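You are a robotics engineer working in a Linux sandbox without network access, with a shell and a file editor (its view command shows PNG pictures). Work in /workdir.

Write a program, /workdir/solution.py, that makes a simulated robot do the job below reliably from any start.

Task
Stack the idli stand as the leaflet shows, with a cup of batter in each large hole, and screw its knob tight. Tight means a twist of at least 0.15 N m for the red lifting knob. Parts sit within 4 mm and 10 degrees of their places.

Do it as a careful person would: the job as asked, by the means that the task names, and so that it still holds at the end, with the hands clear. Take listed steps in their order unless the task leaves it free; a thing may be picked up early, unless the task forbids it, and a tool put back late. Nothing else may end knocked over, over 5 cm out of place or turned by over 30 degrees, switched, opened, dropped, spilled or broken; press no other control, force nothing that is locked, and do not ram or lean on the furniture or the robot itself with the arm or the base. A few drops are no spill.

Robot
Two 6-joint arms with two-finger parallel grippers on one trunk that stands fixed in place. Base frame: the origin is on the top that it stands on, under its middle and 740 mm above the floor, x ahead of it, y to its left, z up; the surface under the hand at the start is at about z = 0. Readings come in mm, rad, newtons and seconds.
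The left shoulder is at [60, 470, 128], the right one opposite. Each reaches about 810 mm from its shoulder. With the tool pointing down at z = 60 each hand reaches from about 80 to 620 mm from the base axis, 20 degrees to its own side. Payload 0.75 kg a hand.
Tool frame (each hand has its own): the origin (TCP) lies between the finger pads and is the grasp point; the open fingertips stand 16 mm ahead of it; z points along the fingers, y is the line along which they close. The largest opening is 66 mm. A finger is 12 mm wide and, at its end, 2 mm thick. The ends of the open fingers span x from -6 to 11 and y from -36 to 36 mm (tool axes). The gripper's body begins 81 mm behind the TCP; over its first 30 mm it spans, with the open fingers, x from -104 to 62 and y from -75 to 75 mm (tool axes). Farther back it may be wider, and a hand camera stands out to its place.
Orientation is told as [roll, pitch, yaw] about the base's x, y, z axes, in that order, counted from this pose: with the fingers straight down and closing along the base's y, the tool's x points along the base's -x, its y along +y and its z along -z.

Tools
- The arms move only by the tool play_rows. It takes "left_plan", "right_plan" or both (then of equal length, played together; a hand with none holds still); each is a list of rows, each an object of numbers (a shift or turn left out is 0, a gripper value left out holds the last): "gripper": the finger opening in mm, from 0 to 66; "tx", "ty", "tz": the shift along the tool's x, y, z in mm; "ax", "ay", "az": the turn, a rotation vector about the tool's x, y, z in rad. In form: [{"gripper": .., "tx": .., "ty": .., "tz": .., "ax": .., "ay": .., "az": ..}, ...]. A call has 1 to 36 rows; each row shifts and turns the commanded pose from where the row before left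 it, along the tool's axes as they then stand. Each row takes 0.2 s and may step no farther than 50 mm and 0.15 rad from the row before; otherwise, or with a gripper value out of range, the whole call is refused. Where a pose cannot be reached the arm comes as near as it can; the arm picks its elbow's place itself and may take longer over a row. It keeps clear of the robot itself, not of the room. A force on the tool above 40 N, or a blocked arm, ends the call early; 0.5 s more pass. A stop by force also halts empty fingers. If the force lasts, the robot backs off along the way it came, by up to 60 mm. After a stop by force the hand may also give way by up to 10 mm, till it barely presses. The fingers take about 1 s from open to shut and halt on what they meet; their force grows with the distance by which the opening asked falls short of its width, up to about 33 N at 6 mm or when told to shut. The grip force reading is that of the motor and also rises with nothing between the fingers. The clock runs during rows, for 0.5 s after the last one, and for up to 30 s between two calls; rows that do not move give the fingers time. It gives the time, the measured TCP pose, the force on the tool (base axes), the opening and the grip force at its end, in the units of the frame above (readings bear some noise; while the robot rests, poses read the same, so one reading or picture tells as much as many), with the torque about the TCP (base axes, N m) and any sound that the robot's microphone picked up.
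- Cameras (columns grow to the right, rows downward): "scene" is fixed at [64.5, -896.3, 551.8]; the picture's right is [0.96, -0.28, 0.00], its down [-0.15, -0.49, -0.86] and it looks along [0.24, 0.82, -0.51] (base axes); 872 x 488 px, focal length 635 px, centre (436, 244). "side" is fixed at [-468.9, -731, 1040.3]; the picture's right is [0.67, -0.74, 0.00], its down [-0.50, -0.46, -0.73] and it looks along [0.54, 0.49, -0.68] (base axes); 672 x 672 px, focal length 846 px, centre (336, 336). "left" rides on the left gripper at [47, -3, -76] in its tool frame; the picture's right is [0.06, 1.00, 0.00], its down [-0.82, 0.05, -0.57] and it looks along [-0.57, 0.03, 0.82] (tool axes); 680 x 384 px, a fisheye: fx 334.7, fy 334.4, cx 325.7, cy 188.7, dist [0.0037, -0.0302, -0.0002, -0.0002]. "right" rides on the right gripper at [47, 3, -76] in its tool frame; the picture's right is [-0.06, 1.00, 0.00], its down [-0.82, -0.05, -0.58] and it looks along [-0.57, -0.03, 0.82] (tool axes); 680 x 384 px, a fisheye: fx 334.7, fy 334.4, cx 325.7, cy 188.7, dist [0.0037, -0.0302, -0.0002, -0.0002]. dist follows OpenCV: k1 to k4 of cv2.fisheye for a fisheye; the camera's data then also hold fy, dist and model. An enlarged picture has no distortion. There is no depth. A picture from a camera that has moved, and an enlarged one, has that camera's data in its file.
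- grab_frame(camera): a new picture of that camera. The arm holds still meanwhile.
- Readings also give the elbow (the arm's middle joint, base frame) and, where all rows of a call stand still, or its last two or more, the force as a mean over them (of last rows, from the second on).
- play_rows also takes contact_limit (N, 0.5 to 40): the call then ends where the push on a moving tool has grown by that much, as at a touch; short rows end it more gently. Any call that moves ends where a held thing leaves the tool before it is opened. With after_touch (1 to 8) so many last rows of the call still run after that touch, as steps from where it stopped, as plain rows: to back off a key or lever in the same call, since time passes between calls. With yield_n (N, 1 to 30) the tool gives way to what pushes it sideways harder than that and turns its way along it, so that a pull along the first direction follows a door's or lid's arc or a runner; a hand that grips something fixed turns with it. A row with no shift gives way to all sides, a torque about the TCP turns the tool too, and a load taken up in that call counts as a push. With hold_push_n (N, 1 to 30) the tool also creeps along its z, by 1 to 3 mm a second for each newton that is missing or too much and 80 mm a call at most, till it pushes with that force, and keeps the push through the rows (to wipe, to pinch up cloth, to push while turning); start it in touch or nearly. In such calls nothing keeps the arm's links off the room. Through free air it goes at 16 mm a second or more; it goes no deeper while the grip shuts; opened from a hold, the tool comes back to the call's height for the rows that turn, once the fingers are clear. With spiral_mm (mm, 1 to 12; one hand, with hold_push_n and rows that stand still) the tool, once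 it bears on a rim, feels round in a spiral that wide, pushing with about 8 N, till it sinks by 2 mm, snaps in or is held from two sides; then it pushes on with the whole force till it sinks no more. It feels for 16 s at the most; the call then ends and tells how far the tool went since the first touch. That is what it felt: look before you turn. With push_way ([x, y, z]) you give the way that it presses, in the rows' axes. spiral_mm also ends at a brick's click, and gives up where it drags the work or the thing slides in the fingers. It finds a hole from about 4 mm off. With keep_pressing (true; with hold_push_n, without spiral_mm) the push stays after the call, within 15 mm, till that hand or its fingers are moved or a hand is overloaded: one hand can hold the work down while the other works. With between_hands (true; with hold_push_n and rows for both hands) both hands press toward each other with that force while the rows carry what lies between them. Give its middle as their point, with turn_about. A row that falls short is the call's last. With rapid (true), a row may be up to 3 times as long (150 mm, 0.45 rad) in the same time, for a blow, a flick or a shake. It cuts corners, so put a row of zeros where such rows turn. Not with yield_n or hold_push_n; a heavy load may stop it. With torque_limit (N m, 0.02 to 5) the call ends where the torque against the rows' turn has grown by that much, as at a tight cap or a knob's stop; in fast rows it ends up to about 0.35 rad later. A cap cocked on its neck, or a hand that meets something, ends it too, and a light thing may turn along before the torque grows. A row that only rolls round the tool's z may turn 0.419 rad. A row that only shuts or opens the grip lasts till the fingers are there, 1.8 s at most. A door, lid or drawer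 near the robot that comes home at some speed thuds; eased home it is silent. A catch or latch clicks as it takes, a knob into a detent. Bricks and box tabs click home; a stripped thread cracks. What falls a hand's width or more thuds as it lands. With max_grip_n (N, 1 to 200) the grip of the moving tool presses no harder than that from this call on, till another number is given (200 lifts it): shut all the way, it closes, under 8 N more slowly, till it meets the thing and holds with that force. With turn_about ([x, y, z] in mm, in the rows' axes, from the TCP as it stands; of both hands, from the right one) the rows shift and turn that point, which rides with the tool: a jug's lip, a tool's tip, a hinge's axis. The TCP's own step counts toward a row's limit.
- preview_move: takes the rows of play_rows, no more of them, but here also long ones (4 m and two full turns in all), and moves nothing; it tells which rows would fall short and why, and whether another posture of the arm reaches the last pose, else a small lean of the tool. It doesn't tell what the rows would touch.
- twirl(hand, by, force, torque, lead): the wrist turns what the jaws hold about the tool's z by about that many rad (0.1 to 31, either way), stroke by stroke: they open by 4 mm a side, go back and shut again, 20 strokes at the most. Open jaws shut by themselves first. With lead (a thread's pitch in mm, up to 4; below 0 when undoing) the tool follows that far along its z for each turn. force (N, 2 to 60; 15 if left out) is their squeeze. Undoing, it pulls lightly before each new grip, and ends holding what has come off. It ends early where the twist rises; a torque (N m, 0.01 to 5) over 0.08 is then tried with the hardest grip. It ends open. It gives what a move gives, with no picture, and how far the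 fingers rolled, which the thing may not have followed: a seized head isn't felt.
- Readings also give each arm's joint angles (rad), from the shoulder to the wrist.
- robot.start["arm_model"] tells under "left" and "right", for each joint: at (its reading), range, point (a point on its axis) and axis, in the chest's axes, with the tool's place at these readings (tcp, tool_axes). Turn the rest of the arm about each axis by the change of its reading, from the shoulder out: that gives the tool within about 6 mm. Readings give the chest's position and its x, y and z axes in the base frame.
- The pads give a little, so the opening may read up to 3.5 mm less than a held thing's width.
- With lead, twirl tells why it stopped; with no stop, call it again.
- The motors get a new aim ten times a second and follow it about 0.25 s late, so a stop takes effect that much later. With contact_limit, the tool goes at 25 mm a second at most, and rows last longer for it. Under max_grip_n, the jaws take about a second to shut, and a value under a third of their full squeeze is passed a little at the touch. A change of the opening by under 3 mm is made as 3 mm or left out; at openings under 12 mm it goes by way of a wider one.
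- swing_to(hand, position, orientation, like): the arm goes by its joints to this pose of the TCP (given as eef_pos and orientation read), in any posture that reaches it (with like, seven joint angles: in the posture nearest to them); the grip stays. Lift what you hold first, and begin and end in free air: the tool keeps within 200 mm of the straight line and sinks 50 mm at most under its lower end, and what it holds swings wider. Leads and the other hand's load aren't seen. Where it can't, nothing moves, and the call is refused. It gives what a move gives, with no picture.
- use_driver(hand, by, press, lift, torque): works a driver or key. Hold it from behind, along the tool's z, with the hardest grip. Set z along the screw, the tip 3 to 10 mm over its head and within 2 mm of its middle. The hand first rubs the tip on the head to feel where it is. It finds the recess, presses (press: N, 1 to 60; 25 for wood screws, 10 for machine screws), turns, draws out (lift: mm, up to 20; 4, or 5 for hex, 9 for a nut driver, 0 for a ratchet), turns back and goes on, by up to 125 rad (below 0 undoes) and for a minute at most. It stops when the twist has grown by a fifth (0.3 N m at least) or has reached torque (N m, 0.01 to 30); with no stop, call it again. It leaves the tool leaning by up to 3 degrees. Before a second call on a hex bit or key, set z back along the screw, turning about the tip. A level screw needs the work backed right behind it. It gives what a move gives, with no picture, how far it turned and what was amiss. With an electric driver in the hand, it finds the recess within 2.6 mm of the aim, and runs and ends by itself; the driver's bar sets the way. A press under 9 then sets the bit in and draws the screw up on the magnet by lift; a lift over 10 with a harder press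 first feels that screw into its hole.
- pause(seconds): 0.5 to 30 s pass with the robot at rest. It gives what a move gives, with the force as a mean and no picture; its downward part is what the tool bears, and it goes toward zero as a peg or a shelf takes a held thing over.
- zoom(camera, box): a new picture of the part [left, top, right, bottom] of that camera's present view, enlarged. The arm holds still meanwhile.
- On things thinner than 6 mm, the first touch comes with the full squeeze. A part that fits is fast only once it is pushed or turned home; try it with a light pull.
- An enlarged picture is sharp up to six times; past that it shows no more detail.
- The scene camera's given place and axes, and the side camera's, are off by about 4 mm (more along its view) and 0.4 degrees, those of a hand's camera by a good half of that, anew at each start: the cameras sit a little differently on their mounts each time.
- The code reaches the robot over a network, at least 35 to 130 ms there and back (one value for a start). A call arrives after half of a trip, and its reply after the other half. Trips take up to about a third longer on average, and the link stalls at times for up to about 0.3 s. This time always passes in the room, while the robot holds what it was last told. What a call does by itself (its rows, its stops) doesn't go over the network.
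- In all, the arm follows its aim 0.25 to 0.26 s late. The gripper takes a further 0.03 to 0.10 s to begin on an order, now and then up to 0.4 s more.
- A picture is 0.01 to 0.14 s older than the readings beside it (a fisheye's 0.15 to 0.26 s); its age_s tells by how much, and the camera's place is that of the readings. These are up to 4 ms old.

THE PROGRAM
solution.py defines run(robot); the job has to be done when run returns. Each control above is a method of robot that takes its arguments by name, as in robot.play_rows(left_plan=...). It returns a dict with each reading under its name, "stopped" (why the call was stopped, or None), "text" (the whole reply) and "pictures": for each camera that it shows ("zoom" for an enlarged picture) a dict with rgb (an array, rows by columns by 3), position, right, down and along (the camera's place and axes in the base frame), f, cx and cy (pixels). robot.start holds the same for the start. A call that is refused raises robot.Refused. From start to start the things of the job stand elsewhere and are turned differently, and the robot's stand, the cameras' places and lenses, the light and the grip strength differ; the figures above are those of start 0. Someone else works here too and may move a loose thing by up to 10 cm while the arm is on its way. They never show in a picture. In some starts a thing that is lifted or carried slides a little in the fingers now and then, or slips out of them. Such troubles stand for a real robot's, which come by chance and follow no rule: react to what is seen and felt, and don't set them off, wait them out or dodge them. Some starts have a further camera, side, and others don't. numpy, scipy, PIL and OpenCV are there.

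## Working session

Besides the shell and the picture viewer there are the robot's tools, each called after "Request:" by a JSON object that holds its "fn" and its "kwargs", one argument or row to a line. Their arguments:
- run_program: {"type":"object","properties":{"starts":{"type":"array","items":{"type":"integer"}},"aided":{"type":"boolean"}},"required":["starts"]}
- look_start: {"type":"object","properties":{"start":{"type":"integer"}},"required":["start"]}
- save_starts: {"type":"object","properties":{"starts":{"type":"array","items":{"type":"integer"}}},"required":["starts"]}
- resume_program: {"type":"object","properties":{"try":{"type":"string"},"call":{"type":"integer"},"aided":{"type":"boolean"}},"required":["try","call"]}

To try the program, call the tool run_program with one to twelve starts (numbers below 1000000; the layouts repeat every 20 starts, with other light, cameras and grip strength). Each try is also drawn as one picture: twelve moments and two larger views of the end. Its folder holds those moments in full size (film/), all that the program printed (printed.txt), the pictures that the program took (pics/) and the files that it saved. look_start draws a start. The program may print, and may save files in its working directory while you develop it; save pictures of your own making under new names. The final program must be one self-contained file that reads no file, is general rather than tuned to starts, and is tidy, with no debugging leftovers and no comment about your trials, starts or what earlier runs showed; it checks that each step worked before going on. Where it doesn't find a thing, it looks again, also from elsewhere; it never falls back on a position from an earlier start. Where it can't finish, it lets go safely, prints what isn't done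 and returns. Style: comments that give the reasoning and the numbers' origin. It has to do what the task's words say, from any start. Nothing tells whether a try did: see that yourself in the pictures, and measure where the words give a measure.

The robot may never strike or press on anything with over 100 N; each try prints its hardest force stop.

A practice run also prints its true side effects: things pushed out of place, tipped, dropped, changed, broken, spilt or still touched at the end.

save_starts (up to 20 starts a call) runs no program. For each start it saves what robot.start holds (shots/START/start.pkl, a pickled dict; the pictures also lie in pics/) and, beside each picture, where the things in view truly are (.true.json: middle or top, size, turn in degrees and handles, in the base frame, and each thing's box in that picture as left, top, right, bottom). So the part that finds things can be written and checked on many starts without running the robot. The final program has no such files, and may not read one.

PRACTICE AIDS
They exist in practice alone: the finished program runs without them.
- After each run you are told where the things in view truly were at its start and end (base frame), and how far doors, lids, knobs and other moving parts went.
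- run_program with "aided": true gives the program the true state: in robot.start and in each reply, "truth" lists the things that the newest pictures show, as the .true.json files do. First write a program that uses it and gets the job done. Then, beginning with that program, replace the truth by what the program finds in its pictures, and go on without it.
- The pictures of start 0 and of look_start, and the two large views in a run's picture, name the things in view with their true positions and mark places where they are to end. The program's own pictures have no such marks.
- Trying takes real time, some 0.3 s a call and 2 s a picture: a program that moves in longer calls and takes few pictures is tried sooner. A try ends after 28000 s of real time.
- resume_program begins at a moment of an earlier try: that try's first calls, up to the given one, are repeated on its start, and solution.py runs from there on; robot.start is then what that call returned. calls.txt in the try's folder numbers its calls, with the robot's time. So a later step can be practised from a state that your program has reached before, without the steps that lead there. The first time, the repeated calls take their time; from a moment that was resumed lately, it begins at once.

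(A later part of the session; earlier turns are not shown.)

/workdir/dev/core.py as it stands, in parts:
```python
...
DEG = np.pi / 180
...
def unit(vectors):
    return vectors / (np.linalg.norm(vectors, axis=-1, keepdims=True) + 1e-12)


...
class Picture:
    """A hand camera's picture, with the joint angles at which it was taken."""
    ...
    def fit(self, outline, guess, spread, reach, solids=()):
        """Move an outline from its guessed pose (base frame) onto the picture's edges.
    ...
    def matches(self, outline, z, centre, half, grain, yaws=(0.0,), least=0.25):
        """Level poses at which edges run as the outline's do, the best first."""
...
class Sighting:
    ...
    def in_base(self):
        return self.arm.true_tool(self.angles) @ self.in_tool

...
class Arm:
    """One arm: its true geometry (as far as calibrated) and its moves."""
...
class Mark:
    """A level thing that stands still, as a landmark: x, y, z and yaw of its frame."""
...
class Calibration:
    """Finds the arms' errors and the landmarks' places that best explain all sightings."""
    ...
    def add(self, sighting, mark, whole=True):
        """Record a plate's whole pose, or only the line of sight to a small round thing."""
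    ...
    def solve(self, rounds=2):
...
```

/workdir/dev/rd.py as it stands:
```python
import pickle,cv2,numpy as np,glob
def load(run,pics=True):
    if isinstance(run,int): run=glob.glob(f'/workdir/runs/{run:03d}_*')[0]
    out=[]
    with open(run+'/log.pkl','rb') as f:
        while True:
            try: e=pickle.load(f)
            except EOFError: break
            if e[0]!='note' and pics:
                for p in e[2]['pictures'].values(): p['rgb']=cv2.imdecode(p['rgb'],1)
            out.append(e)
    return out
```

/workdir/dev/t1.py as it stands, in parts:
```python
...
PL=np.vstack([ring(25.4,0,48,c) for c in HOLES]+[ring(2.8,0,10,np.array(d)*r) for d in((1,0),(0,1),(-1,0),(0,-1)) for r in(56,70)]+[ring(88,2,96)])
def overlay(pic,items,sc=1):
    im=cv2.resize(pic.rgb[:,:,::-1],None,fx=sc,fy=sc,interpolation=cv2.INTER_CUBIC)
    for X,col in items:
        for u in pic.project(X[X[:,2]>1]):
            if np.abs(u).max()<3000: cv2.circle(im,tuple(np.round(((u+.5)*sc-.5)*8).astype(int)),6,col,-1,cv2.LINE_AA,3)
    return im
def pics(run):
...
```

View /workdir/pics/m.png

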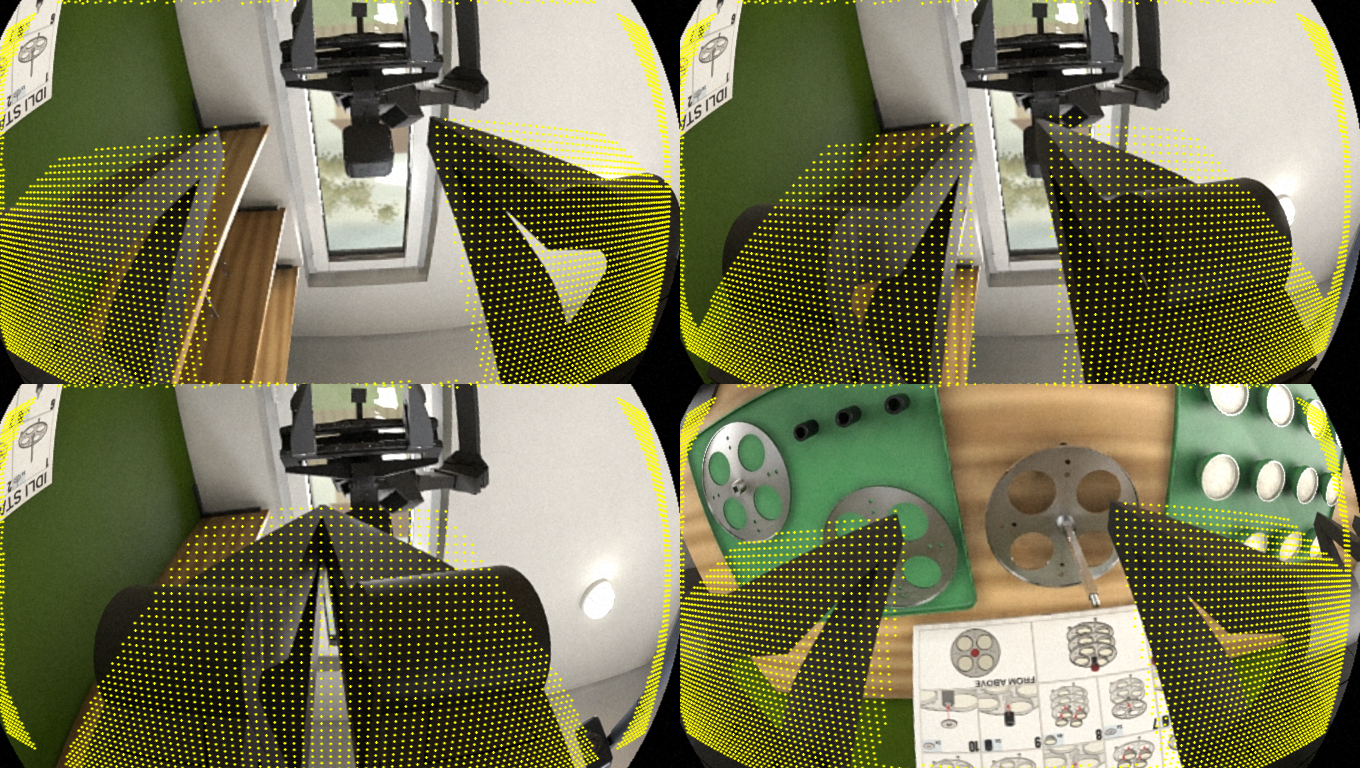

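```bash
cd /workdir/dev
cat > geo3.py <<'E'
from t1 import *
import pickle
arms,P=pics('/workdir/runs/005_start0'); cal=Calibration(list(arms.values())); marks=[Mark([398,4,24],-.05),Mark([290,-400,7],.02),Mark([422,-210,7],.02)]
for p in P:
    c=p.camera
    for g in p.matches(PL,14,c[:3,3]+c[:3,2]*250,300,2.0,np.arange(0,90,6)*DEG,0.12)[:3]:
        s=p.fit(lambda e:PL,g,[20,20,15,.08,.08,.1],7)
        if s and s.match>.8 and s.cover>.4:
            cal.add(s,min(marks,key=lambda m:np.linalg.norm(m.point-s.in_base[:3,3]))); cal.solve(3)
pickle.dump({h:a.errors for h,a in arms.items()},open('err0.pkl','wb'))
E
python3 geo3.py; cat > geo4.py <<'E'
from t1 import *
import pickle
arms,P=pics(6); E=pickle.load(open('err0.pkl','rb'))
for h in arms: arms[h].errors=E[h]
Z=[p for p in P if p.fisheye is None]
def ray(p,u):
    u=np.array(u)*680/490; v=np.r_[(u-p.centre)/p.focal,1]; c=p.camera; return c[:3,3],unit(c[:3,:3]@v)
def onz(p,u,z): o,v=ray(p,u); return o+v*(z-o[2])/v[2]
def tri(*pu):
    A=0;b=0
    for p,u in pu:
        o,v=ray(p,u); M=np.eye(3)-np.outer(v,v); A=A+M; b=b+M@o
    return np.linalg.solve(A,b)
def hz(p,u,c,r):  # height where the ray meets the near side of a cylinder
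    o,v=ray(p,u); d=np.linalg.norm(o[:2]-c[:2])-r; return o[2]+v[2]*d/np.hypot(*v[:2])
w=tri((Z[3],(25,333)),(Z[4],(114,198))); print('washer top',w,'D',np.linalg.norm(onz(Z[4],(36,200),w[2])-onz(Z[4],(193,198),w[2])),'d',np.linalg.norm(onz(Z[4],(93,200),w[2])-onz(Z[4],(136,200),w[2])),'edge z',hz(Z[4],(114,151),w,12.5),hz(Z[4],(114,142),w,12.5),'ped foot',hz(Z[4],(112,118),w,7.5))
for k,(l,r,top,mid,bot,boss) in ((5,((127,410),(305,393),(215,372),(215,320),(210,274),(210,270))),(6,((133,352),(324,335),(228,306),(228,250),(224,203),(224,199)))):
    for z in (22,23,24):
        a,b=onz(Z[k],l,z),onz(Z[k],r,z); c=(a+b)/2; D=np.linalg.norm(a-b); print('knob',c,D,[hz(Z[k],u,c,D/2).round(1) for u in(top,mid,bot)])
a,b=onz(Z[9],(57,276),34),onz(Z[9],(339,288),34); c=(a+b)/2; print('cup',c,np.linalg.norm(a-b),'rim',hz(Z[9],(197,223),c,29),'band',hz(Z[9],(197,160),c,29),'foot r',[ (r,hz(Z[9],(197,106),c,r).round(1)) for r in(19,20,21,22)])
o,v=ray(Z[9],(197,306)); d=np.linalg.norm(o[:2]-c[:2])+27.7; print('batter z',o[2]+v[2]*d/np.hypot(*v[:2]))
im=[cv2.resize(Z[k].rgb[:,:,::-1],(980,980),interpolation=cv2.INTER_CUBIC)[a:b] for k,a,b in((9,150,750),)]
im.append(cv2.resize(cv2.imread('/workdir/runs/003_start0/pics/008_zoom.png')[430:580,20:150],None,fx=4,fy=4,interpolation=cv2.INTER_CUBIC))
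im.append(cv2.resize(cv2.imread('/workdir/runs/002_start0/pics/006_zoom.png')[0:150,190:320],None,fx=4,fy=4,interpolation=cv2.INTER_CUBIC))
cv2.imwrite('../pics/m.png',np.hstack(im))
E
python3 geo4.py
```

```text
washer top [ 467.55 -357.23   13.99] D 26.031001710479153 d 7.147766524005197 edge z 13.231085440921717 11.720138368027818 ped foot 4.393001354550165
knob [ 471.87 -431.89   22.  ] 30.48071460094781 [np.float64(22.7), np.float64(14.1), np.float64(6.2)]
knob [ 469.13 -432.18   23.  ] 29.978872882901346 [np.float64(23.7), np.float64(15.2), np.float64(7.5)]
knob [ 466.39 -432.48   24.  ] 29.477031164854925 [np.float64(24.7), np.float64(16.3), np.float64(8.8)]
knob [ 472.5  -432.18   22.  ] 30.38551624408332 [np.float64(22.9), np.float64(14.1), np.float64(6.6)]
knob [ 470.22 -432.42   23.  ] 29.93137437002077 [np.float64(23.9), np.float64(15.2), np.float64(7.8)]
knob [ 467.93 -432.67   24.  ] 29.47723249595828 [np.float64(24.8), np.float64(16.4), np.float64(9.0)]
cup [239.43 189.43  34.  ] 59.13099443070433 rim 36.51324542115945 band 24.734487302422465 foot r [(19, np.float64(7.2)), (20, np.float64(7.9)), (21, np.float64(8.6)), (22, np.float64(9.4))]
batter z 27.589928053066515
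```

View /workdir/pics/m.png

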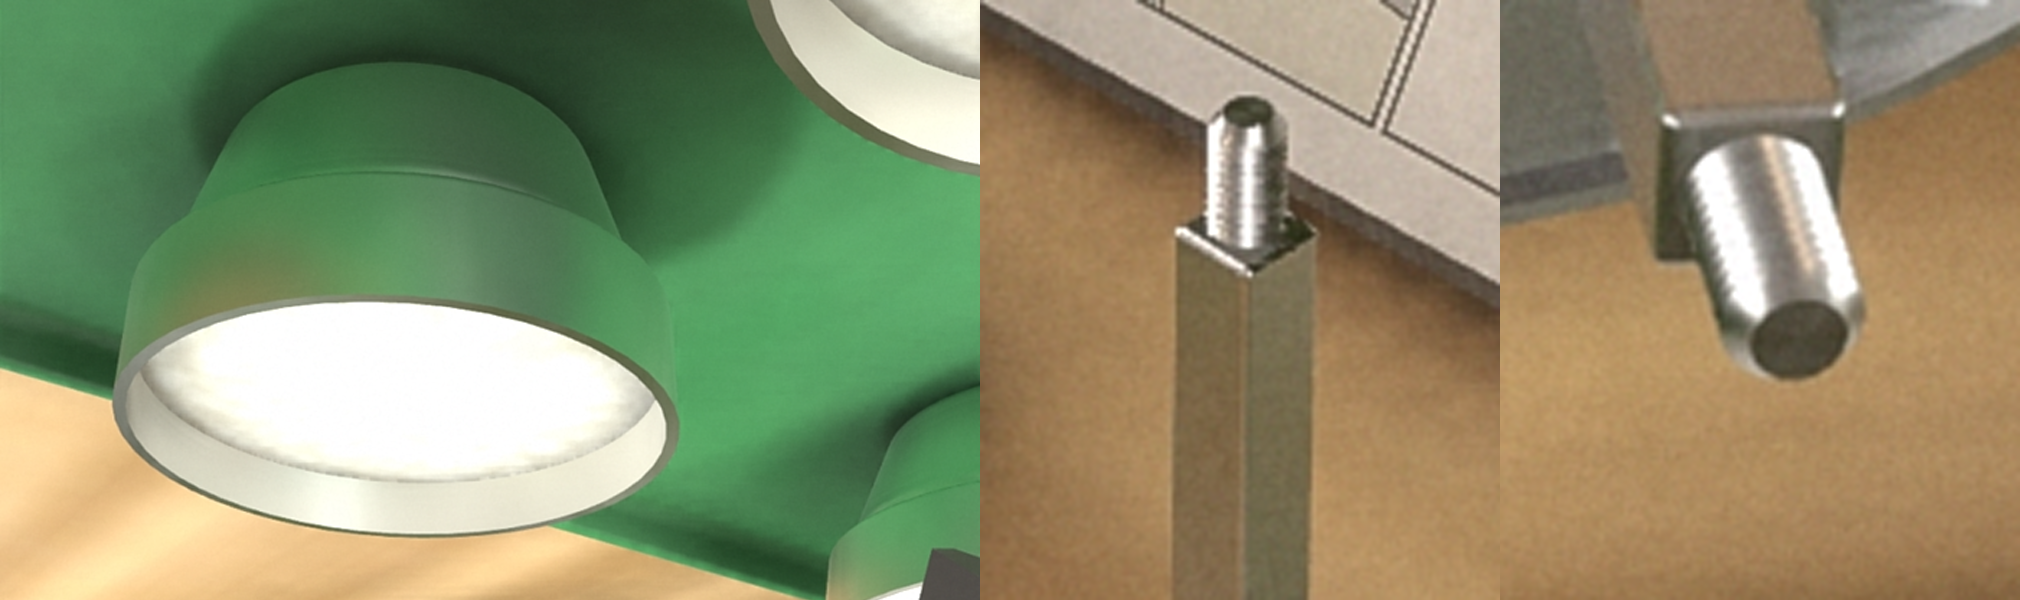

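```bash
cd /workdir; wc -l dev/*.py
```

```text
   32 dev/base0.py
    2 dev/build.py
  599 dev/core.py
   45 dev/err1.py
   48 dev/err2.py
   27 dev/expA.py
   30 dev/expB.py
   24 dev/expC.py
   24 dev/fr1.py
   10 dev/geo1.py
   24 dev/geo2.py
   10 dev/geo3.py
   25 dev/geo4.py
   21 dev/kin0.py
   20 dev/log.py
   12 dev/rd.py
   46 dev/t1.py
   71 dev/vis0.py
 1070 total
```

```bash
cd /workdir; cat dev/core.py
```

```text
"""Stack the idli stand: cups, spacers and plates in the leaflet's order, then washer and knob.

The arms' readings are off by degrees while the post leaves half a millimetre of play, so the
program first calibrates both arms from hand-camera pictures of the parts, and then looks again
from close by before every grip and every fit. Lengths are in mm, angles in rad.
"""
import cv2
import numpy as np
from scipy.spatial import ConvexHull
from scipy.spatial.transform import Rotation

UP = np.array([0.0, 0.0, 1.0])
DEG = np.pi / 180


class Stuck(Exception):
    """A step cannot be finished; the message says why."""


class Halted(Exception):
    """The robot ended a move early."""


# ---------------------------------------------------------------- geometry

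def rotation(vector):
    return cv2.Rodrigues(np.asarray(vector, float))[0]


def rotation_vector(matrix):
    return Rotation.from_matrix(matrix).as_rotvec()


def pose(point=(0, 0, 0), axes=np.eye(3)):
    result = np.eye(4)
    result[:3, :3], result[:3, 3] = axes, point
    return result


def level_pose(point, yaw=0.0):
    return pose(point, rotation(UP * yaw))


def inverse(frame):
    return pose(-frame[:3, 3] @ frame[:3, :3], frame[:3, :3].T)


def carry(frame, points):
    """Points given in a frame, expressed in that frame's parent."""
    return np.asarray(points, float) @ frame[:3, :3].T + frame[:3, 3]


def shifted(frame, shift):
    return pose(frame[:3, 3] + shift, frame[:3, :3])


def difference(goal, frame):
    """The shift and the rotation vector (parent's axes) that lead from frame to goal."""
    return np.r_[goal[:3, 3] - frame[:3, 3], rotation_vector(goal[:3, :3] @ frame[:3, :3].T)]


def nudged(frame, step):
    return pose(frame[:3, 3] + step[:3], rotation(step[3:]) @ frame[:3, :3])


def yaw_of(frame):
    return np.arctan2(frame[1, 0], frame[0, 0])


def tilt_of(frame):
    return np.arccos(np.clip(frame[2, 2], -1, 1))


def wrap(angle, period=2 * np.pi):
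    return (angle + period / 2) % period - period / 2


def unit(vectors):
    return vectors / (np.linalg.norm(vectors, axis=-1, keepdims=True) + 1e-12)


FINGERS_DOWN = np.diag([-1.0, 1.0, -1.0])


def tool_axes(yaw, lean):
    """Fingers down with a level closing line. A negative lean brings the camera over the tips."""
    return rotation(UP * yaw) @ rotation([0, -lean, 0]) @ FINGERS_DOWN


def ring(radius, z, count, centre=(0, 0)):
    """Points on a level circle, each with its direction along the circle (six columns)."""
    angle = (np.arange(count) + 0.3) * 2 * np.pi / count
    cos, sin = np.cos(angle), np.sin(angle)
    return np.c_[centre[0] + radius * cos, centre[1] + radius * sin, z + 0 * cos, -sin, cos, 0 * cos]


def line(start, end, count):
    start, end = np.asarray(start, float), np.asarray(end, float)
    along = (np.arange(count)[:, None] + 0.5) / count
    return np.c_[start + along * (end - start), np.tile(unit(end - start), (count, 1))]


class Solid:
    """A convex body, to tell what it hides from a camera and how near it comes to things."""

    def __init__(self, corners, planes=None):
        self.corners = np.asarray(corners, float)
        self.planes = planes
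        if planes is None:
            self.planes = np.unique(ConvexHull(self.corners).equations.round(5), axis=0)

    @staticmethod
    def box(xs, ys, zs):
        return Solid([(x, y, z) for x in xs for y in ys for z in zs])

    @staticmethod
    def drum(radius, bottom, top):
        return Solid(np.vstack([ring(radius * 1.02, z, 16)[:, :3] for z in (bottom, top)]))

    def at(self, frame):
        normals = self.planes[:, :3] @ frame[:3, :3].T
        return Solid(carry(frame, self.corners), np.c_[normals, self.planes[:, 3] - normals @ frame[:3, 3]])

    def distance(self, points):
        """A lower bound of each point's distance; negative inside."""
        return (points @ self.planes[:, :3].T + self.planes[:, 3]).max(1)

    def hides(self, eye, points, margin):
        outside = self.planes[:, :3] @ eye + self.planes[:, 3] - margin
        rate = (points - eye) @ self.planes[:, :3].T
        meet = -outside / np.where(np.abs(rate) < 1e-9, 1e-9, rate)
        enter = np.where(rate < 0, meet, 0).max(1)
        leave = np.where(rate >= 0, meet, 1).min(1)
        return np.maximum(enter, 0) < np.minimum(leave, 1)


# The hand in its tool frame: the robot's data sheet, and pictures of it for the tapers.
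FINGER = np.array([(x, y, 16) for x in (-4, 9) for y in (0, 2)]
                  + [(x, y, -32) for x in (-25, 27) for y in (0, 18)]
                  + [(x, y, -81) for x in (-25, 27) for y in (0, 20)], float)
HAND_BODY = [Solid.box((-32, 32), (-76, 76), (-120, -81)),     # rail
             Solid.box((30, 62), (-14, 14), (-92, -68)),       # camera
             Solid.box((-104, -30), (-23, 23), (-135, -92)),   # bracket
             Solid.box((-35, 35), (-35, 35), (-230, -120))]    # wrist
FINGER_SOLIDS = [Solid(FINGER), Solid(FINGER * [1, -1, 1])]
WIDE_OPEN = 66.0


def fingers(gap):
    return [solid.at(pose([0, side * gap / 2, 0])) for solid, side in zip(FINGER_SOLIDS, (1, -1))]


# ---------------------------------------------------------------- pictures

class Picture:
    """A hand camera's picture, with the joint angles at which it was taken."""

    def __init__(self, data, arm):
        self.arm, self.gap = arm, arm.gap
        self.angles = arm.angles_for(camera_pose(data) @ inverse(arm.mount), arm.angles)
        self.focal = np.array([data['f'], data.get('fy', data['f'])])
        self.centre = np.array([data['cx'], data['cy']], float)
        self.fisheye = data['dist'] if data.get('model') == 'fisheye' else None
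        self.rgb = data['rgb']
        self.size = np.array(self.rgb.shape[1::-1])
        # The square root evens out the contrast of edges in dark and in bright parts.
        self.image = cv2.GaussianBlur(np.sqrt(self.rgb.astype(np.float32) * 255), (0, 0), 0.9)

    @property
    def tool(self):
        return self.arm.true_tool(self.angles)

    @property
    def camera(self):
        return self.tool @ self.arm.true_mount()

    def project(self, points):
        """Pixels of points that are given in the camera's frame."""
        if self.fisheye is None:
            return points[..., :2] / np.maximum(points[..., 2:], 1e-3) * self.focal + self.centre
        off_axis = np.hypot(points[..., 0], points[..., 1]) + 1e-9
        angle = np.arctan2(off_axis, points[..., 2])
        bent = angle * np.polyval([*self.fisheye[::-1], 1], np.minimum(angle, 1.3) ** 2)
        return points[..., :2] * (bent / off_axis)[..., None] * self.focal + self.centre

    def shows(self, points, solids=(), margin=2.0):
        """Which points (camera frame) are in the picture, and behind neither a finger nor a solid."""
        pixels = self.project(points)
        seen = (points[:, 2] > 0.5 * np.linalg.norm(points, axis=1))  # the fisheye is black past 60 degrees
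        seen &= ((pixels > 3) & (pixels < self.size - 4)).all(1)
        to_camera = inverse(self.arm.true_mount())
        for finger in fingers(self.gap):
            seen[seen] = ~finger.at(to_camera).hides(np.zeros(3), points[seen], margin)
        if solids:
            to_camera = inverse(self.camera)
            for solid in solids:
                seen[seen] = ~solid.at(to_camera).hides(np.zeros(3), points[seen], 0.0)
        return seen

    def sample(self, pixels, image=None):
        pixels = pixels.astype(np.float32)
        return cv2.remap(self.image if image is None else image, pixels[..., 0], pixels[..., 1],
                         cv2.INTER_LINEAR, borderMode=cv2.BORDER_REPLICATE)

    def colours(self, points, solids=()):
        """The colours at those of the points (base frame) that the picture shows."""
        points = carry(inverse(self.camera), points)
        points = points[self.shows(points, solids)]
        if not len(points):
            return np.zeros((0, 3))
        return self.sample(self.project(points)[None], self.rgb)[0].astype(float)

    def edge_offsets(self, pixels, normals, reach):
        """How far along each normal the likeliest edge lies, and its contrast."""
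        step = max(0.5, reach / 16)
        offsets = np.arange(-reach - 2 * step, reach + 2.01 * step, step)
        profile = self.sample(pixels[:, None] + offsets[None, :, None] * normals[:, None])
        slope = np.linalg.norm(profile[:, 2:] - profile[:, :-2], axis=-1) / np.sqrt(2 * step)
        offsets, inner = offsets[1:-1], slope[:, 1:-1]
        peaks = (inner >= slope[:, :-2]) & (inner > slope[:, 2:])
        merit = peaks * np.minimum(inner, 25) * np.exp(-(offsets[1:-1] / reach) ** 2)
        row, best = np.arange(len(pixels)), merit.argmax(1) + 1
        before, peak, after = (slope[row, best + k] for k in (-1, 0, 1))
        fraction = np.clip(0.5 * (before - after) / np.minimum(before - 2 * peak + after, -1e-6), -1, 1)
        return offsets[best] + fraction * step, peak * (merit.max(1) > 0)

    def fit(self, outline, guess, spread, reach, solids=()):
        """Move an outline from its guessed pose (base frame) onto the picture's edges.

        outline(eye) gives points and directions in the thing's frame; spread is how far the guess
        may be off (shift and turn, base axes); reach is how far edges are sought at first, in mm.
        """
        camera = self.camera
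        start = frame = inverse(camera) @ guess
        to_camera = np.kron(np.eye(2), camera[:3, :3].T)
        prior = to_camera @ np.diag(1 / np.square(spread, dtype=float)) @ to_camera.T
        widest = max(3.0, reach * self.focal[0] / np.linalg.norm(frame[:3, 3]))
        for width in [*np.geomspace(widest, 2.5, 6), 2.0]:
            model = outline(inverse(frame)[:3, 3])
            total = len(model)
            model = model[self.shows(carry(frame, model[:, :3]), solids)]
            if len(model) < 12:
                return None
            points = carry(frame, model[:, :3])
            pixels = self.project(points)
            along = unit(self.project(points + 0.05 * model[:, 3:] @ frame[:3, :3].T) - pixels)
            normals = np.c_[-along[:, 1], along[:, 0]]
            offsets, contrast = self.edge_offsets(pixels, normals, width)
            targets = pixels + offsets[:, None] * normals
            slopes = np.stack([((self.project(points + 0.01 * axis) - pixels) * normals).sum(1) / 0.01
                               for axis in np.eye(3)], 1)
            jacobian = np.c_[slopes, np.cross(points - frame[:3, 3], slopes)]
            for _ in range(4):
                miss = ((targets - self.project(carry(frame, model[:, :3]))) * normals).sum(1)
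                # Grain gives slopes of up to about 3; wrong edges are damped by their distance.
                weight = np.clip((contrast - 2) / 8, 0, 1) / (1 + (miss / (0.35 * width)) ** 2) ** 2
                information = jacobian.T @ (jacobian * weight[:, None])
                pull = jacobian.T @ (miss * weight) + prior @ difference(start, frame)
                frame = nudged(frame, np.linalg.solve(information + prior, pull))
        hits = np.count_nonzero((np.abs(miss) < 1.2) & (contrast > 3))
        return Sighting(self, frame, information, hits / len(model), hits / total)

    def from_above(self, z, centre, half, grain):
        """The plane at height z as seen from straight above: colours, what is valid, and places."""
        steps = np.arange(-half, half + grain, grain)
        places = np.stack([*np.meshgrid(centre[0] + steps, centre[1] + steps), np.full((len(steps),) * 2, z)], -1)
        points = carry(inverse(self.camera), places)
        valid = self.shows(points.reshape(-1, 3)).reshape(points.shape[:2])
        return self.sample(self.project(points)), valid, places

    def matches(self, outline, z, centre, half, grain, yaws=(0.0,), least=0.25):
        """Level poses at which edges run as the outline's do, the best first."""
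        size = np.abs(outline[:, :2]).max() + 2 * grain
        image, valid, places = self.from_above(z, centre, half + size, grain)
        dx, dy = (cv2.Sobel(image, cv2.CV_32F, *order) / 8 for order in ((1, 0), (0, 1)))
        xx, yy, xy = (dx * dx).sum(2), (dy * dy).sum(2), (dx * dy).sum(2)
        # Doubled edge angles: it does not matter which side of an edge is the brighter one.
        field = np.dstack([xx - yy, 2 * xy]) * (valid / (xx + yy + 30))[..., None]
        field = cv2.GaussianBlur(field.astype(np.float32), (0, 0), 1.0)
        middle = int(size / grain)
        scores = []
        for yaw in yaws:
            turn = rotation(UP * yaw)
            cells = np.round(outline[:, :3] @ turn.T / grain).astype(int) + middle
            along = outline[:, 3:] @ turn.T
            doubled = 2 * np.arctan2(along[:, 0], -along[:, 1])
            template = np.zeros((2 * middle + 1, 2 * middle + 1, 2), np.float32)
            np.add.at(template, (cells[:, 1], cells[:, 0]), np.c_[np.cos(doubled), np.sin(doubled)])
            scores.append(cv2.matchTemplate(field, template, cv2.TM_CCORR) / len(outline))
        best, which = np.max(scores, 0), np.argmax(scores, 0)
        peaks = (best >= cv2.dilate(best, np.ones((middle | 1,) * 2, np.uint8))) & (best > least)
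        cells = sorted(zip(*np.nonzero(peaks)), key=lambda cell: -best[cell])
        return [level_pose(places[row + middle, column + middle], yaws[which[row, column]])
                for row, column in cells]


def camera_pose(data):
    axes = Rotation.from_matrix(np.array([data['right'], data['down'], data['along']]).T).as_matrix()
    return pose(data['position'], axes)


class Sighting:
    """A thing's pose in a camera's frame. match is the share of the outline in view that lay on
    edges, cover the share of the whole outline."""

    def __init__(self, picture, frame, information, match, cover):
        self.arm, self.angles = picture.arm, picture.angles
        self.frame, self.information, self.match, self.cover = frame, information, match, cover

    @property
    def in_tool(self):
        return self.arm.true_mount() @ self.frame

    @property
    def in_base(self):
        return self.arm.true_tool(self.angles) @ self.in_tool

    def at_height(self, z):
        """Where the line of sight to the thing's origin meets the given height."""
        eye = (self.arm.true_tool(self.angles) @ self.arm.true_mount())[:3, 3]
        sight = self.in_base[:3, 3] - eye
        return eye + sight * (z - eye[2]) / sight[2]


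# ---------------------------------------------------------------- arms

class Arm:
    """One arm: its true geometry (as far as calibrated) and its moves."""

    # Sizes to expect of the errors: six joint zeros, the mount's shift and tilt, the camera's shift
    # and tilt, four joints' give under gravity (rad per N m) and three link lengths.
    ERROR_SIZES = np.r_[0.02, 0.02, 0.02, 0.06, 0.06, 0.06, [6.0] * 3, [0.01] * 3, [2.0] * 3, [0.004] * 3,
                        0.002, 0.003, 0.015, 0.015, [0.7] * 3]
    # Friction keeps each joint this far behind its command (measured in small steps to and fro).
    PLAY = np.array([0.0035, 0.005, 0.0065, 0.003, 0.0028, 0.004])

    def __init__(self, robot, name):
        self.robot, self.name = robot, name
        model, joints = robot.start['arm_model'][name], [0, 1, 3, 4, 5, 6]  # the third joint is a dummy
        chest = np.array(robot.start['chest position'])
        self.zero = np.array(model['at'])[joints]
        self.limits = np.array(model['range'])[joints]
        self.pivots = np.array(model['point'])[joints] + chest
        self.axes = unit(np.array(model['axis'])[joints])
        self.home = pose(model['tcp'] + chest, Rotation.from_matrix(np.array(model['tool_axes']).T).as_matrix())
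        self.shoulder = self.pivots[1]
        self.errors = np.zeros(len(self.ERROR_SIZES))
        self.lead = np.zeros(6)  # how far each joint's command is ahead of the joint
        self.read(robot.start)
        self.mount = inverse(self.read_pose) @ camera_pose(robot.start['pictures'][name])

    def read(self, reply):
        name = self.name
        self.reply = reply
        axes = Rotation.from_euler('xyz', reply[name + '_orientation']).as_matrix() @ FINGERS_DOWN
        self.read_pose = pose(reply[name + '_eef_pos'], axes)
        # The pose is read ten times finer than the joint angles, so these are worked out from it.
        self.angles = self.angles_for(self.read_pose, np.array(reply[name + '_joint angles'])[[0, 1, 3, 4, 5, 6]])
        self.gap = reply[name + '_finger_gap']

    def chain(self, angles, frame=np.eye(4), stretch=(0, 0, 0)):
        """The tool's pose, the joints' axes and points on them, and the three long links' directions."""
        axes, pivots, links = [], [], []
        for joint in range(6):
            axis, pivot = self.axes[joint], self.pivots[joint]
            axes.append(frame[:3, :3] @ axis)
            pivots.append(carry(frame, pivot))
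            turn = rotation(axis * (angles[joint] - self.zero[joint]))
            frame = frame @ pose(pivot - turn @ pivot, turn)
            if joint in (1, 2, 4):
                links.append(frame[:3, :3] @ unit(self.pivots[joint + 1] - pivot))
                frame = shifted(frame, links[-1] * stretch[len(links) - 1])
        return frame @ self.home, np.array(axes), np.array(pivots), np.array(links)

    def gravity_torques(self, angles):
        """Rough torques (N m) on the four joints that carry weight: masses at elbow, wrist and hand."""
        tool, axes, pivots, _ = self.chain(angles)
        masses = ((2, pivots[2], 0.6), (3, pivots[4], 0.5), (6, carry(tool, [-10, 0, -110]), 0.6))
        return np.array([sum(-0.00981 * mass * np.cross(point - pivots[joint], UP) @ axes[joint]
                             for beyond, point, mass in masses if beyond > joint) for joint in range(1, 5)])

    def true_chain(self, angles, torques=None):
        errors = self.errors
        torques = self.gravity_torques(angles) if torques is None else torques
        turn = rotation(errors[9:12])
        base = pose(errors[6:9] + self.shoulder - turn @ self.shoulder, turn)
        return self.chain(angles + errors[:6] + np.r_[0, errors[18:22] * torques, 0], base, errors[22:])

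    def true_tool(self, angles):
        return self.true_chain(angles)[0]

    def true_mount(self):
        return self.mount @ pose(self.errors[12:15], rotation(self.errors[15:18]))

    @property
    def tool(self):
        return self.true_tool(self.angles)

    def sensitivity(self, angles, torques, seen):
        """The base-frame pose of something seen by the camera, and how each error moves it."""
        tool, axes, pivots, links = self.true_chain(angles, torques)
        camera = tool @ self.true_mount()
        frame = camera @ seen

        def turns(about, through):
            return np.c_[np.cross(about, frame[:3, 3] - through), about]

        def shifts(along):
            return np.c_[along, np.zeros((3, 3))]

        joints, camera_axes = turns(axes, pivots), camera[:3, :3].T
        return frame, camera, np.vstack([joints, shifts(np.eye(3)), turns(np.eye(3), self.shoulder),
                                         shifts(camera_axes), turns(camera_axes, camera[:3, 3]),
                                         joints[1:5] * torques[:, None], shifts(links)]).T

    def angles_for(self, goal, angles, chain=None):
        """Newton's method from the given angles; by the readings' geometry unless a chain is given."""
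        scale = np.r_[1, 1, 1, 200, 200, 200]
        for _ in range(25):
            tool, axes, pivots, _ = (chain or self.chain)(angles)
            miss = difference(goal, tool) * scale
            if np.abs(miss).max() < 0.01:
                break
            jacobian = np.c_[np.cross(axes, tool[:3, 3] - pivots), axes].T * scale[:, None]
            step = np.linalg.solve(jacobian.T @ jacobian + 4 * np.eye(6), jacobian.T @ miss)
            angles = angles + step / max(1, np.abs(step).max() / 0.5)
            angles[2] = max(angles[2], self.limits[2, 0])
        return angles

    def reach(self, goal, angles=None):
        """The angles that put the true tool at goal, or None if a joint would come near its end."""
        wrist = carry(goal, [0, 0, -200]) - self.shoulder
        if np.linalg.norm(wrist) > 598:  # upper arm and forearm make 606 together
            return None
        if angles is None:
            side = self.axes[0, 2]
            angles = np.array([side * np.arctan2(wrist[1], wrist[0]), 0, 1.5, 0, 1.4, 0])
            angles[5] = wrap(angles[0] - side * yaw_of(goal @ pose(axes=FINGERS_DOWN)))
            angles = self.angles_for(goal, angles)
            angles[5] = wrap(angles[5])
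        torques = self.gravity_torques(angles)
        angles = self.angles_for(goal, angles, lambda trial: self.true_chain(trial, torques))
        inside = (angles > self.limits[:, 0] + 0.06).all() and (angles < self.limits[:, 1] - 0.06).all()
        there = np.abs(difference(goal, self.true_chain(angles, torques)[0])).max() < 0.05
        return angles if inside and there else None

    def follow(self, path, gripper=None, rest=2, **options):
        """Play a list of joint angles, each joint's command leading by its play."""
        command = self.chain(self.angles + self.lead)[0]
        before, lead, rows = self.angles, self.lead, []
        for angles in path:
            lead = self.led(lead, angles - before)
            goal, before = self.chain(angles + lead)[0], angles
            step = difference(inverse(command) @ goal, np.eye(4))
            rows.append(dict(zip(('tx', 'ty', 'tz', 'ax', 'ay', 'az'), map(float, step))))
            command = goal
        rows += [{'tx': 0.0} for _ in range(rest)]
        if gripper is not None:
            rows[0]['gripper'] = float(gripper)
        started = self.angles
        reply = self.robot.play_rows(**{self.name + '_plan': rows}, **options)
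        self.read(reply)
        if reply['stopped']:
            self.lead = np.zeros(6)
            raise Halted(reply['stopped'])
        # A joint that has just slid is one play behind its command; one that stuck keeps the balance.
        slid = np.abs(self.angles - started) > 0.0015
        balance = before + lead - self.angles
        self.lead = np.where(slid, np.clip(balance, -self.PLAY, self.PLAY), np.clip(balance, -0.03, 0.03))

    def led(self, lead, step):
        moved = np.clip(lead + 8 * step, -self.PLAY, self.PLAY)
        return np.where(step > 0, np.maximum(lead, moved), np.minimum(lead, moved))

    def line_to(self, goal, pace=30.0, **options):
        """Move the true tool along a straight line, at most pace mm a row, easing in and out."""
        start, end = self.tool, self.reach(goal)
        if end is None:
            raise Stuck(f'the {self.name} hand cannot reach {goal[:3, 3].round()}')
        # The turn about the vertical goes the way that the wrist's range allows. Kept apart from
        # the change of lean, it leaves a held thing level.
        side = self.axes[0, 2]
        expected = side * ((end[0] - end[5]) - (self.angles[0] - self.angles[5]))
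        sweep = np.arctan2(goal[0, 1], -goal[1, 1]) - np.arctan2(start[0, 1], -start[1, 1])
        sweep = expected + wrap(sweep - expected)
        rest = rotation_vector(start[:3, :3].T @ rotation(-UP * sweep) @ goal[:3, :3])
        shift = goal[:3, 3] - start[:3, 3]
        work = max(np.linalg.norm(shift) / pace, (abs(sweep) + np.linalg.norm(rest)) / 0.11)
        parts = int(work // 26) + 1
        for part in range(parts):
            count = int(np.ceil(work / parts))
            ramp = min(count, 3)
            speeds = np.convolve(np.ones(max(count, 1)), np.ones(ramp + 1))
            angles, path = self.angles, []
            for share in (part + np.cumsum(speeds) / speeds.sum()) / parts:
                axes = rotation(UP * sweep * share) @ start[:3, :3] @ rotation(rest * share)
                angles = self.angles_for(pose(start[:3, 3] + shift * share, axes), angles, self.true_chain)
                path.append(angles)
            self.follow(path, **options)

    def settle(self, goal, point=(0, 0, 0), within=0.3, height_within=0.8):
        """Work off what friction left, till a point of the tool frame is where goal would put it.

        The big joints stick and jump by a millimetre; the wrist moves the tips three times as
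        finely, so the last of the level error is left to it.
        """
        target = carry(goal, point)
        for _ in range(9):
            tool, axes, pivots, _ = self.true_chain(self.angles)
            here = carry(tool, point)
            miss = target - here
            if np.hypot(*miss[:2]) < within and abs(miss[2]) < height_within:
                return True
            step = np.zeros(6)
            step[3:5] = np.linalg.solve(np.cross(axes[3:5], here - pivots[3:5])[:, :2].T, miss[:2])
            turned = self.true_tool(self.angles + step)
            if (np.linalg.norm(difference(goal, turned)[3:]) > 0.8 * DEG
                    or abs(target[2] - carry(turned, point)[2]) > height_within):
                step = self.angles_for(goal, self.angles, self.true_chain) - self.angles
            step[np.abs(step) < 0.0004] = 0
            self.follow([self.angles + step], rest=1)
        return False

    def grip(self, gap, force=None):
        options = {} if force is None else {'max_grip_n': force}
        self.follow([], gripper=gap, rest=2, **options)
        self.follow([], rest=2)

    def look(self):
        return Picture(self.robot.grab_frame(camera=self.name)['pictures'][self.name], self)


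# ---------------------------------------------------------------- calibration

class Mark:
    """A level thing that stands still, as a landmark: x, y, z and yaw of its frame."""

    def __init__(self, point, yaw=0.0, height_spread=0.2):
        self.state = np.r_[point, yaw].astype(float)
        self.height, self.height_spread = point[2], height_spread

    @property
    def point(self):
        return self.state[:3].copy()

    @property
    def frame(self):
        return level_pose(self.state[:3], self.state[3])


class Calibration:
    """Finds the arms' errors and the landmarks' places that best explain all sightings."""

    def __init__(self, arms):
        self.arms, self.records = arms, []

    def add(self, sighting, mark, whole=True):
        """Record a plate's whole pose, or only the line of sight to a small round thing."""
        frame = sighting.frame
        if whole:
            quarters = round((mark.state[3] - yaw_of(sighting.in_base)) / (np.pi / 2))
            frame = frame @ level_pose((0, 0, 0), quarters * np.pi / 2)
            # Neighbouring edge points err alike, hence the factor; the floor is what the arm model misses.
            spread = 6 * np.linalg.inv(sighting.information) + np.diag([0.25 ** 2] * 3 + [0.0015 ** 2] * 3)
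            weights = np.linalg.inv(np.linalg.cholesky(spread))
        else:
            across = np.linalg.svd(frame[None, :3, 3])[2][1:]
            weights = np.c_[across, np.zeros((2, 3))] / (0.3 + 0.002 * np.linalg.norm(frame[:3, 3]))
        torques = sighting.arm.gravity_torques(sighting.angles)
        self.records.append((sighting.arm, sighting.angles, torques, frame, weights, mark))

    def solve(self, rounds=2):
        marks = list(dict.fromkeys(record[-1] for record in self.records))
        size = len(Arm.ERROR_SIZES)
        slots = {arm: np.arange(size) + size * index for index, arm in enumerate(self.arms)}
        slots.update({mark: np.arange(4) + size * len(self.arms) + 4 * index for index, mark in enumerate(marks)})
        stiffness = 1 / np.concatenate([Arm.ERROR_SIZES] * len(self.arms)
                                       + [[300, 300, mark.height_spread, 3] for mark in marks]) ** 2
        for turn in range(rounds):
            normal = np.diag(stiffness)
            pull = stiffness * np.concatenate([-arm.errors for arm in self.arms]
                                              + [[0, 0, mark.height - mark.state[2], 0] for mark in marks])
            self.misses = []
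            for arm, angles, torques, seen, weights, mark in self.records:
                frame, camera, effects = arm.sensitivity(angles, torques, seen)
                weights = weights @ np.kron(np.eye(2), camera[:3, :3].T)
                miss = weights @ difference(mark.frame, frame)
                jacobian = weights @ np.c_[effects, -np.eye(6)[:, [0, 1, 2, 5]]]
                # Only the last two rounds discount outliers: before them everything may be far off.
                trust = 1 / (1 + (miss @ miss) / (6 * len(miss))) if turn >= rounds - 2 else 1
                where = np.r_[slots[arm], slots[mark]]
                normal[np.ix_(where, where)] += trust * jacobian.T @ jacobian
                pull[where] += trust * jacobian.T @ miss
                self.misses.append(np.sqrt(np.mean(miss ** 2)))
            step = np.linalg.solve(normal, pull)
            for arm in self.arms:
                arm.errors = arm.errors + step[slots[arm]]
            for mark in marks:
                mark.state = mark.state + step[slots[mark]]
```

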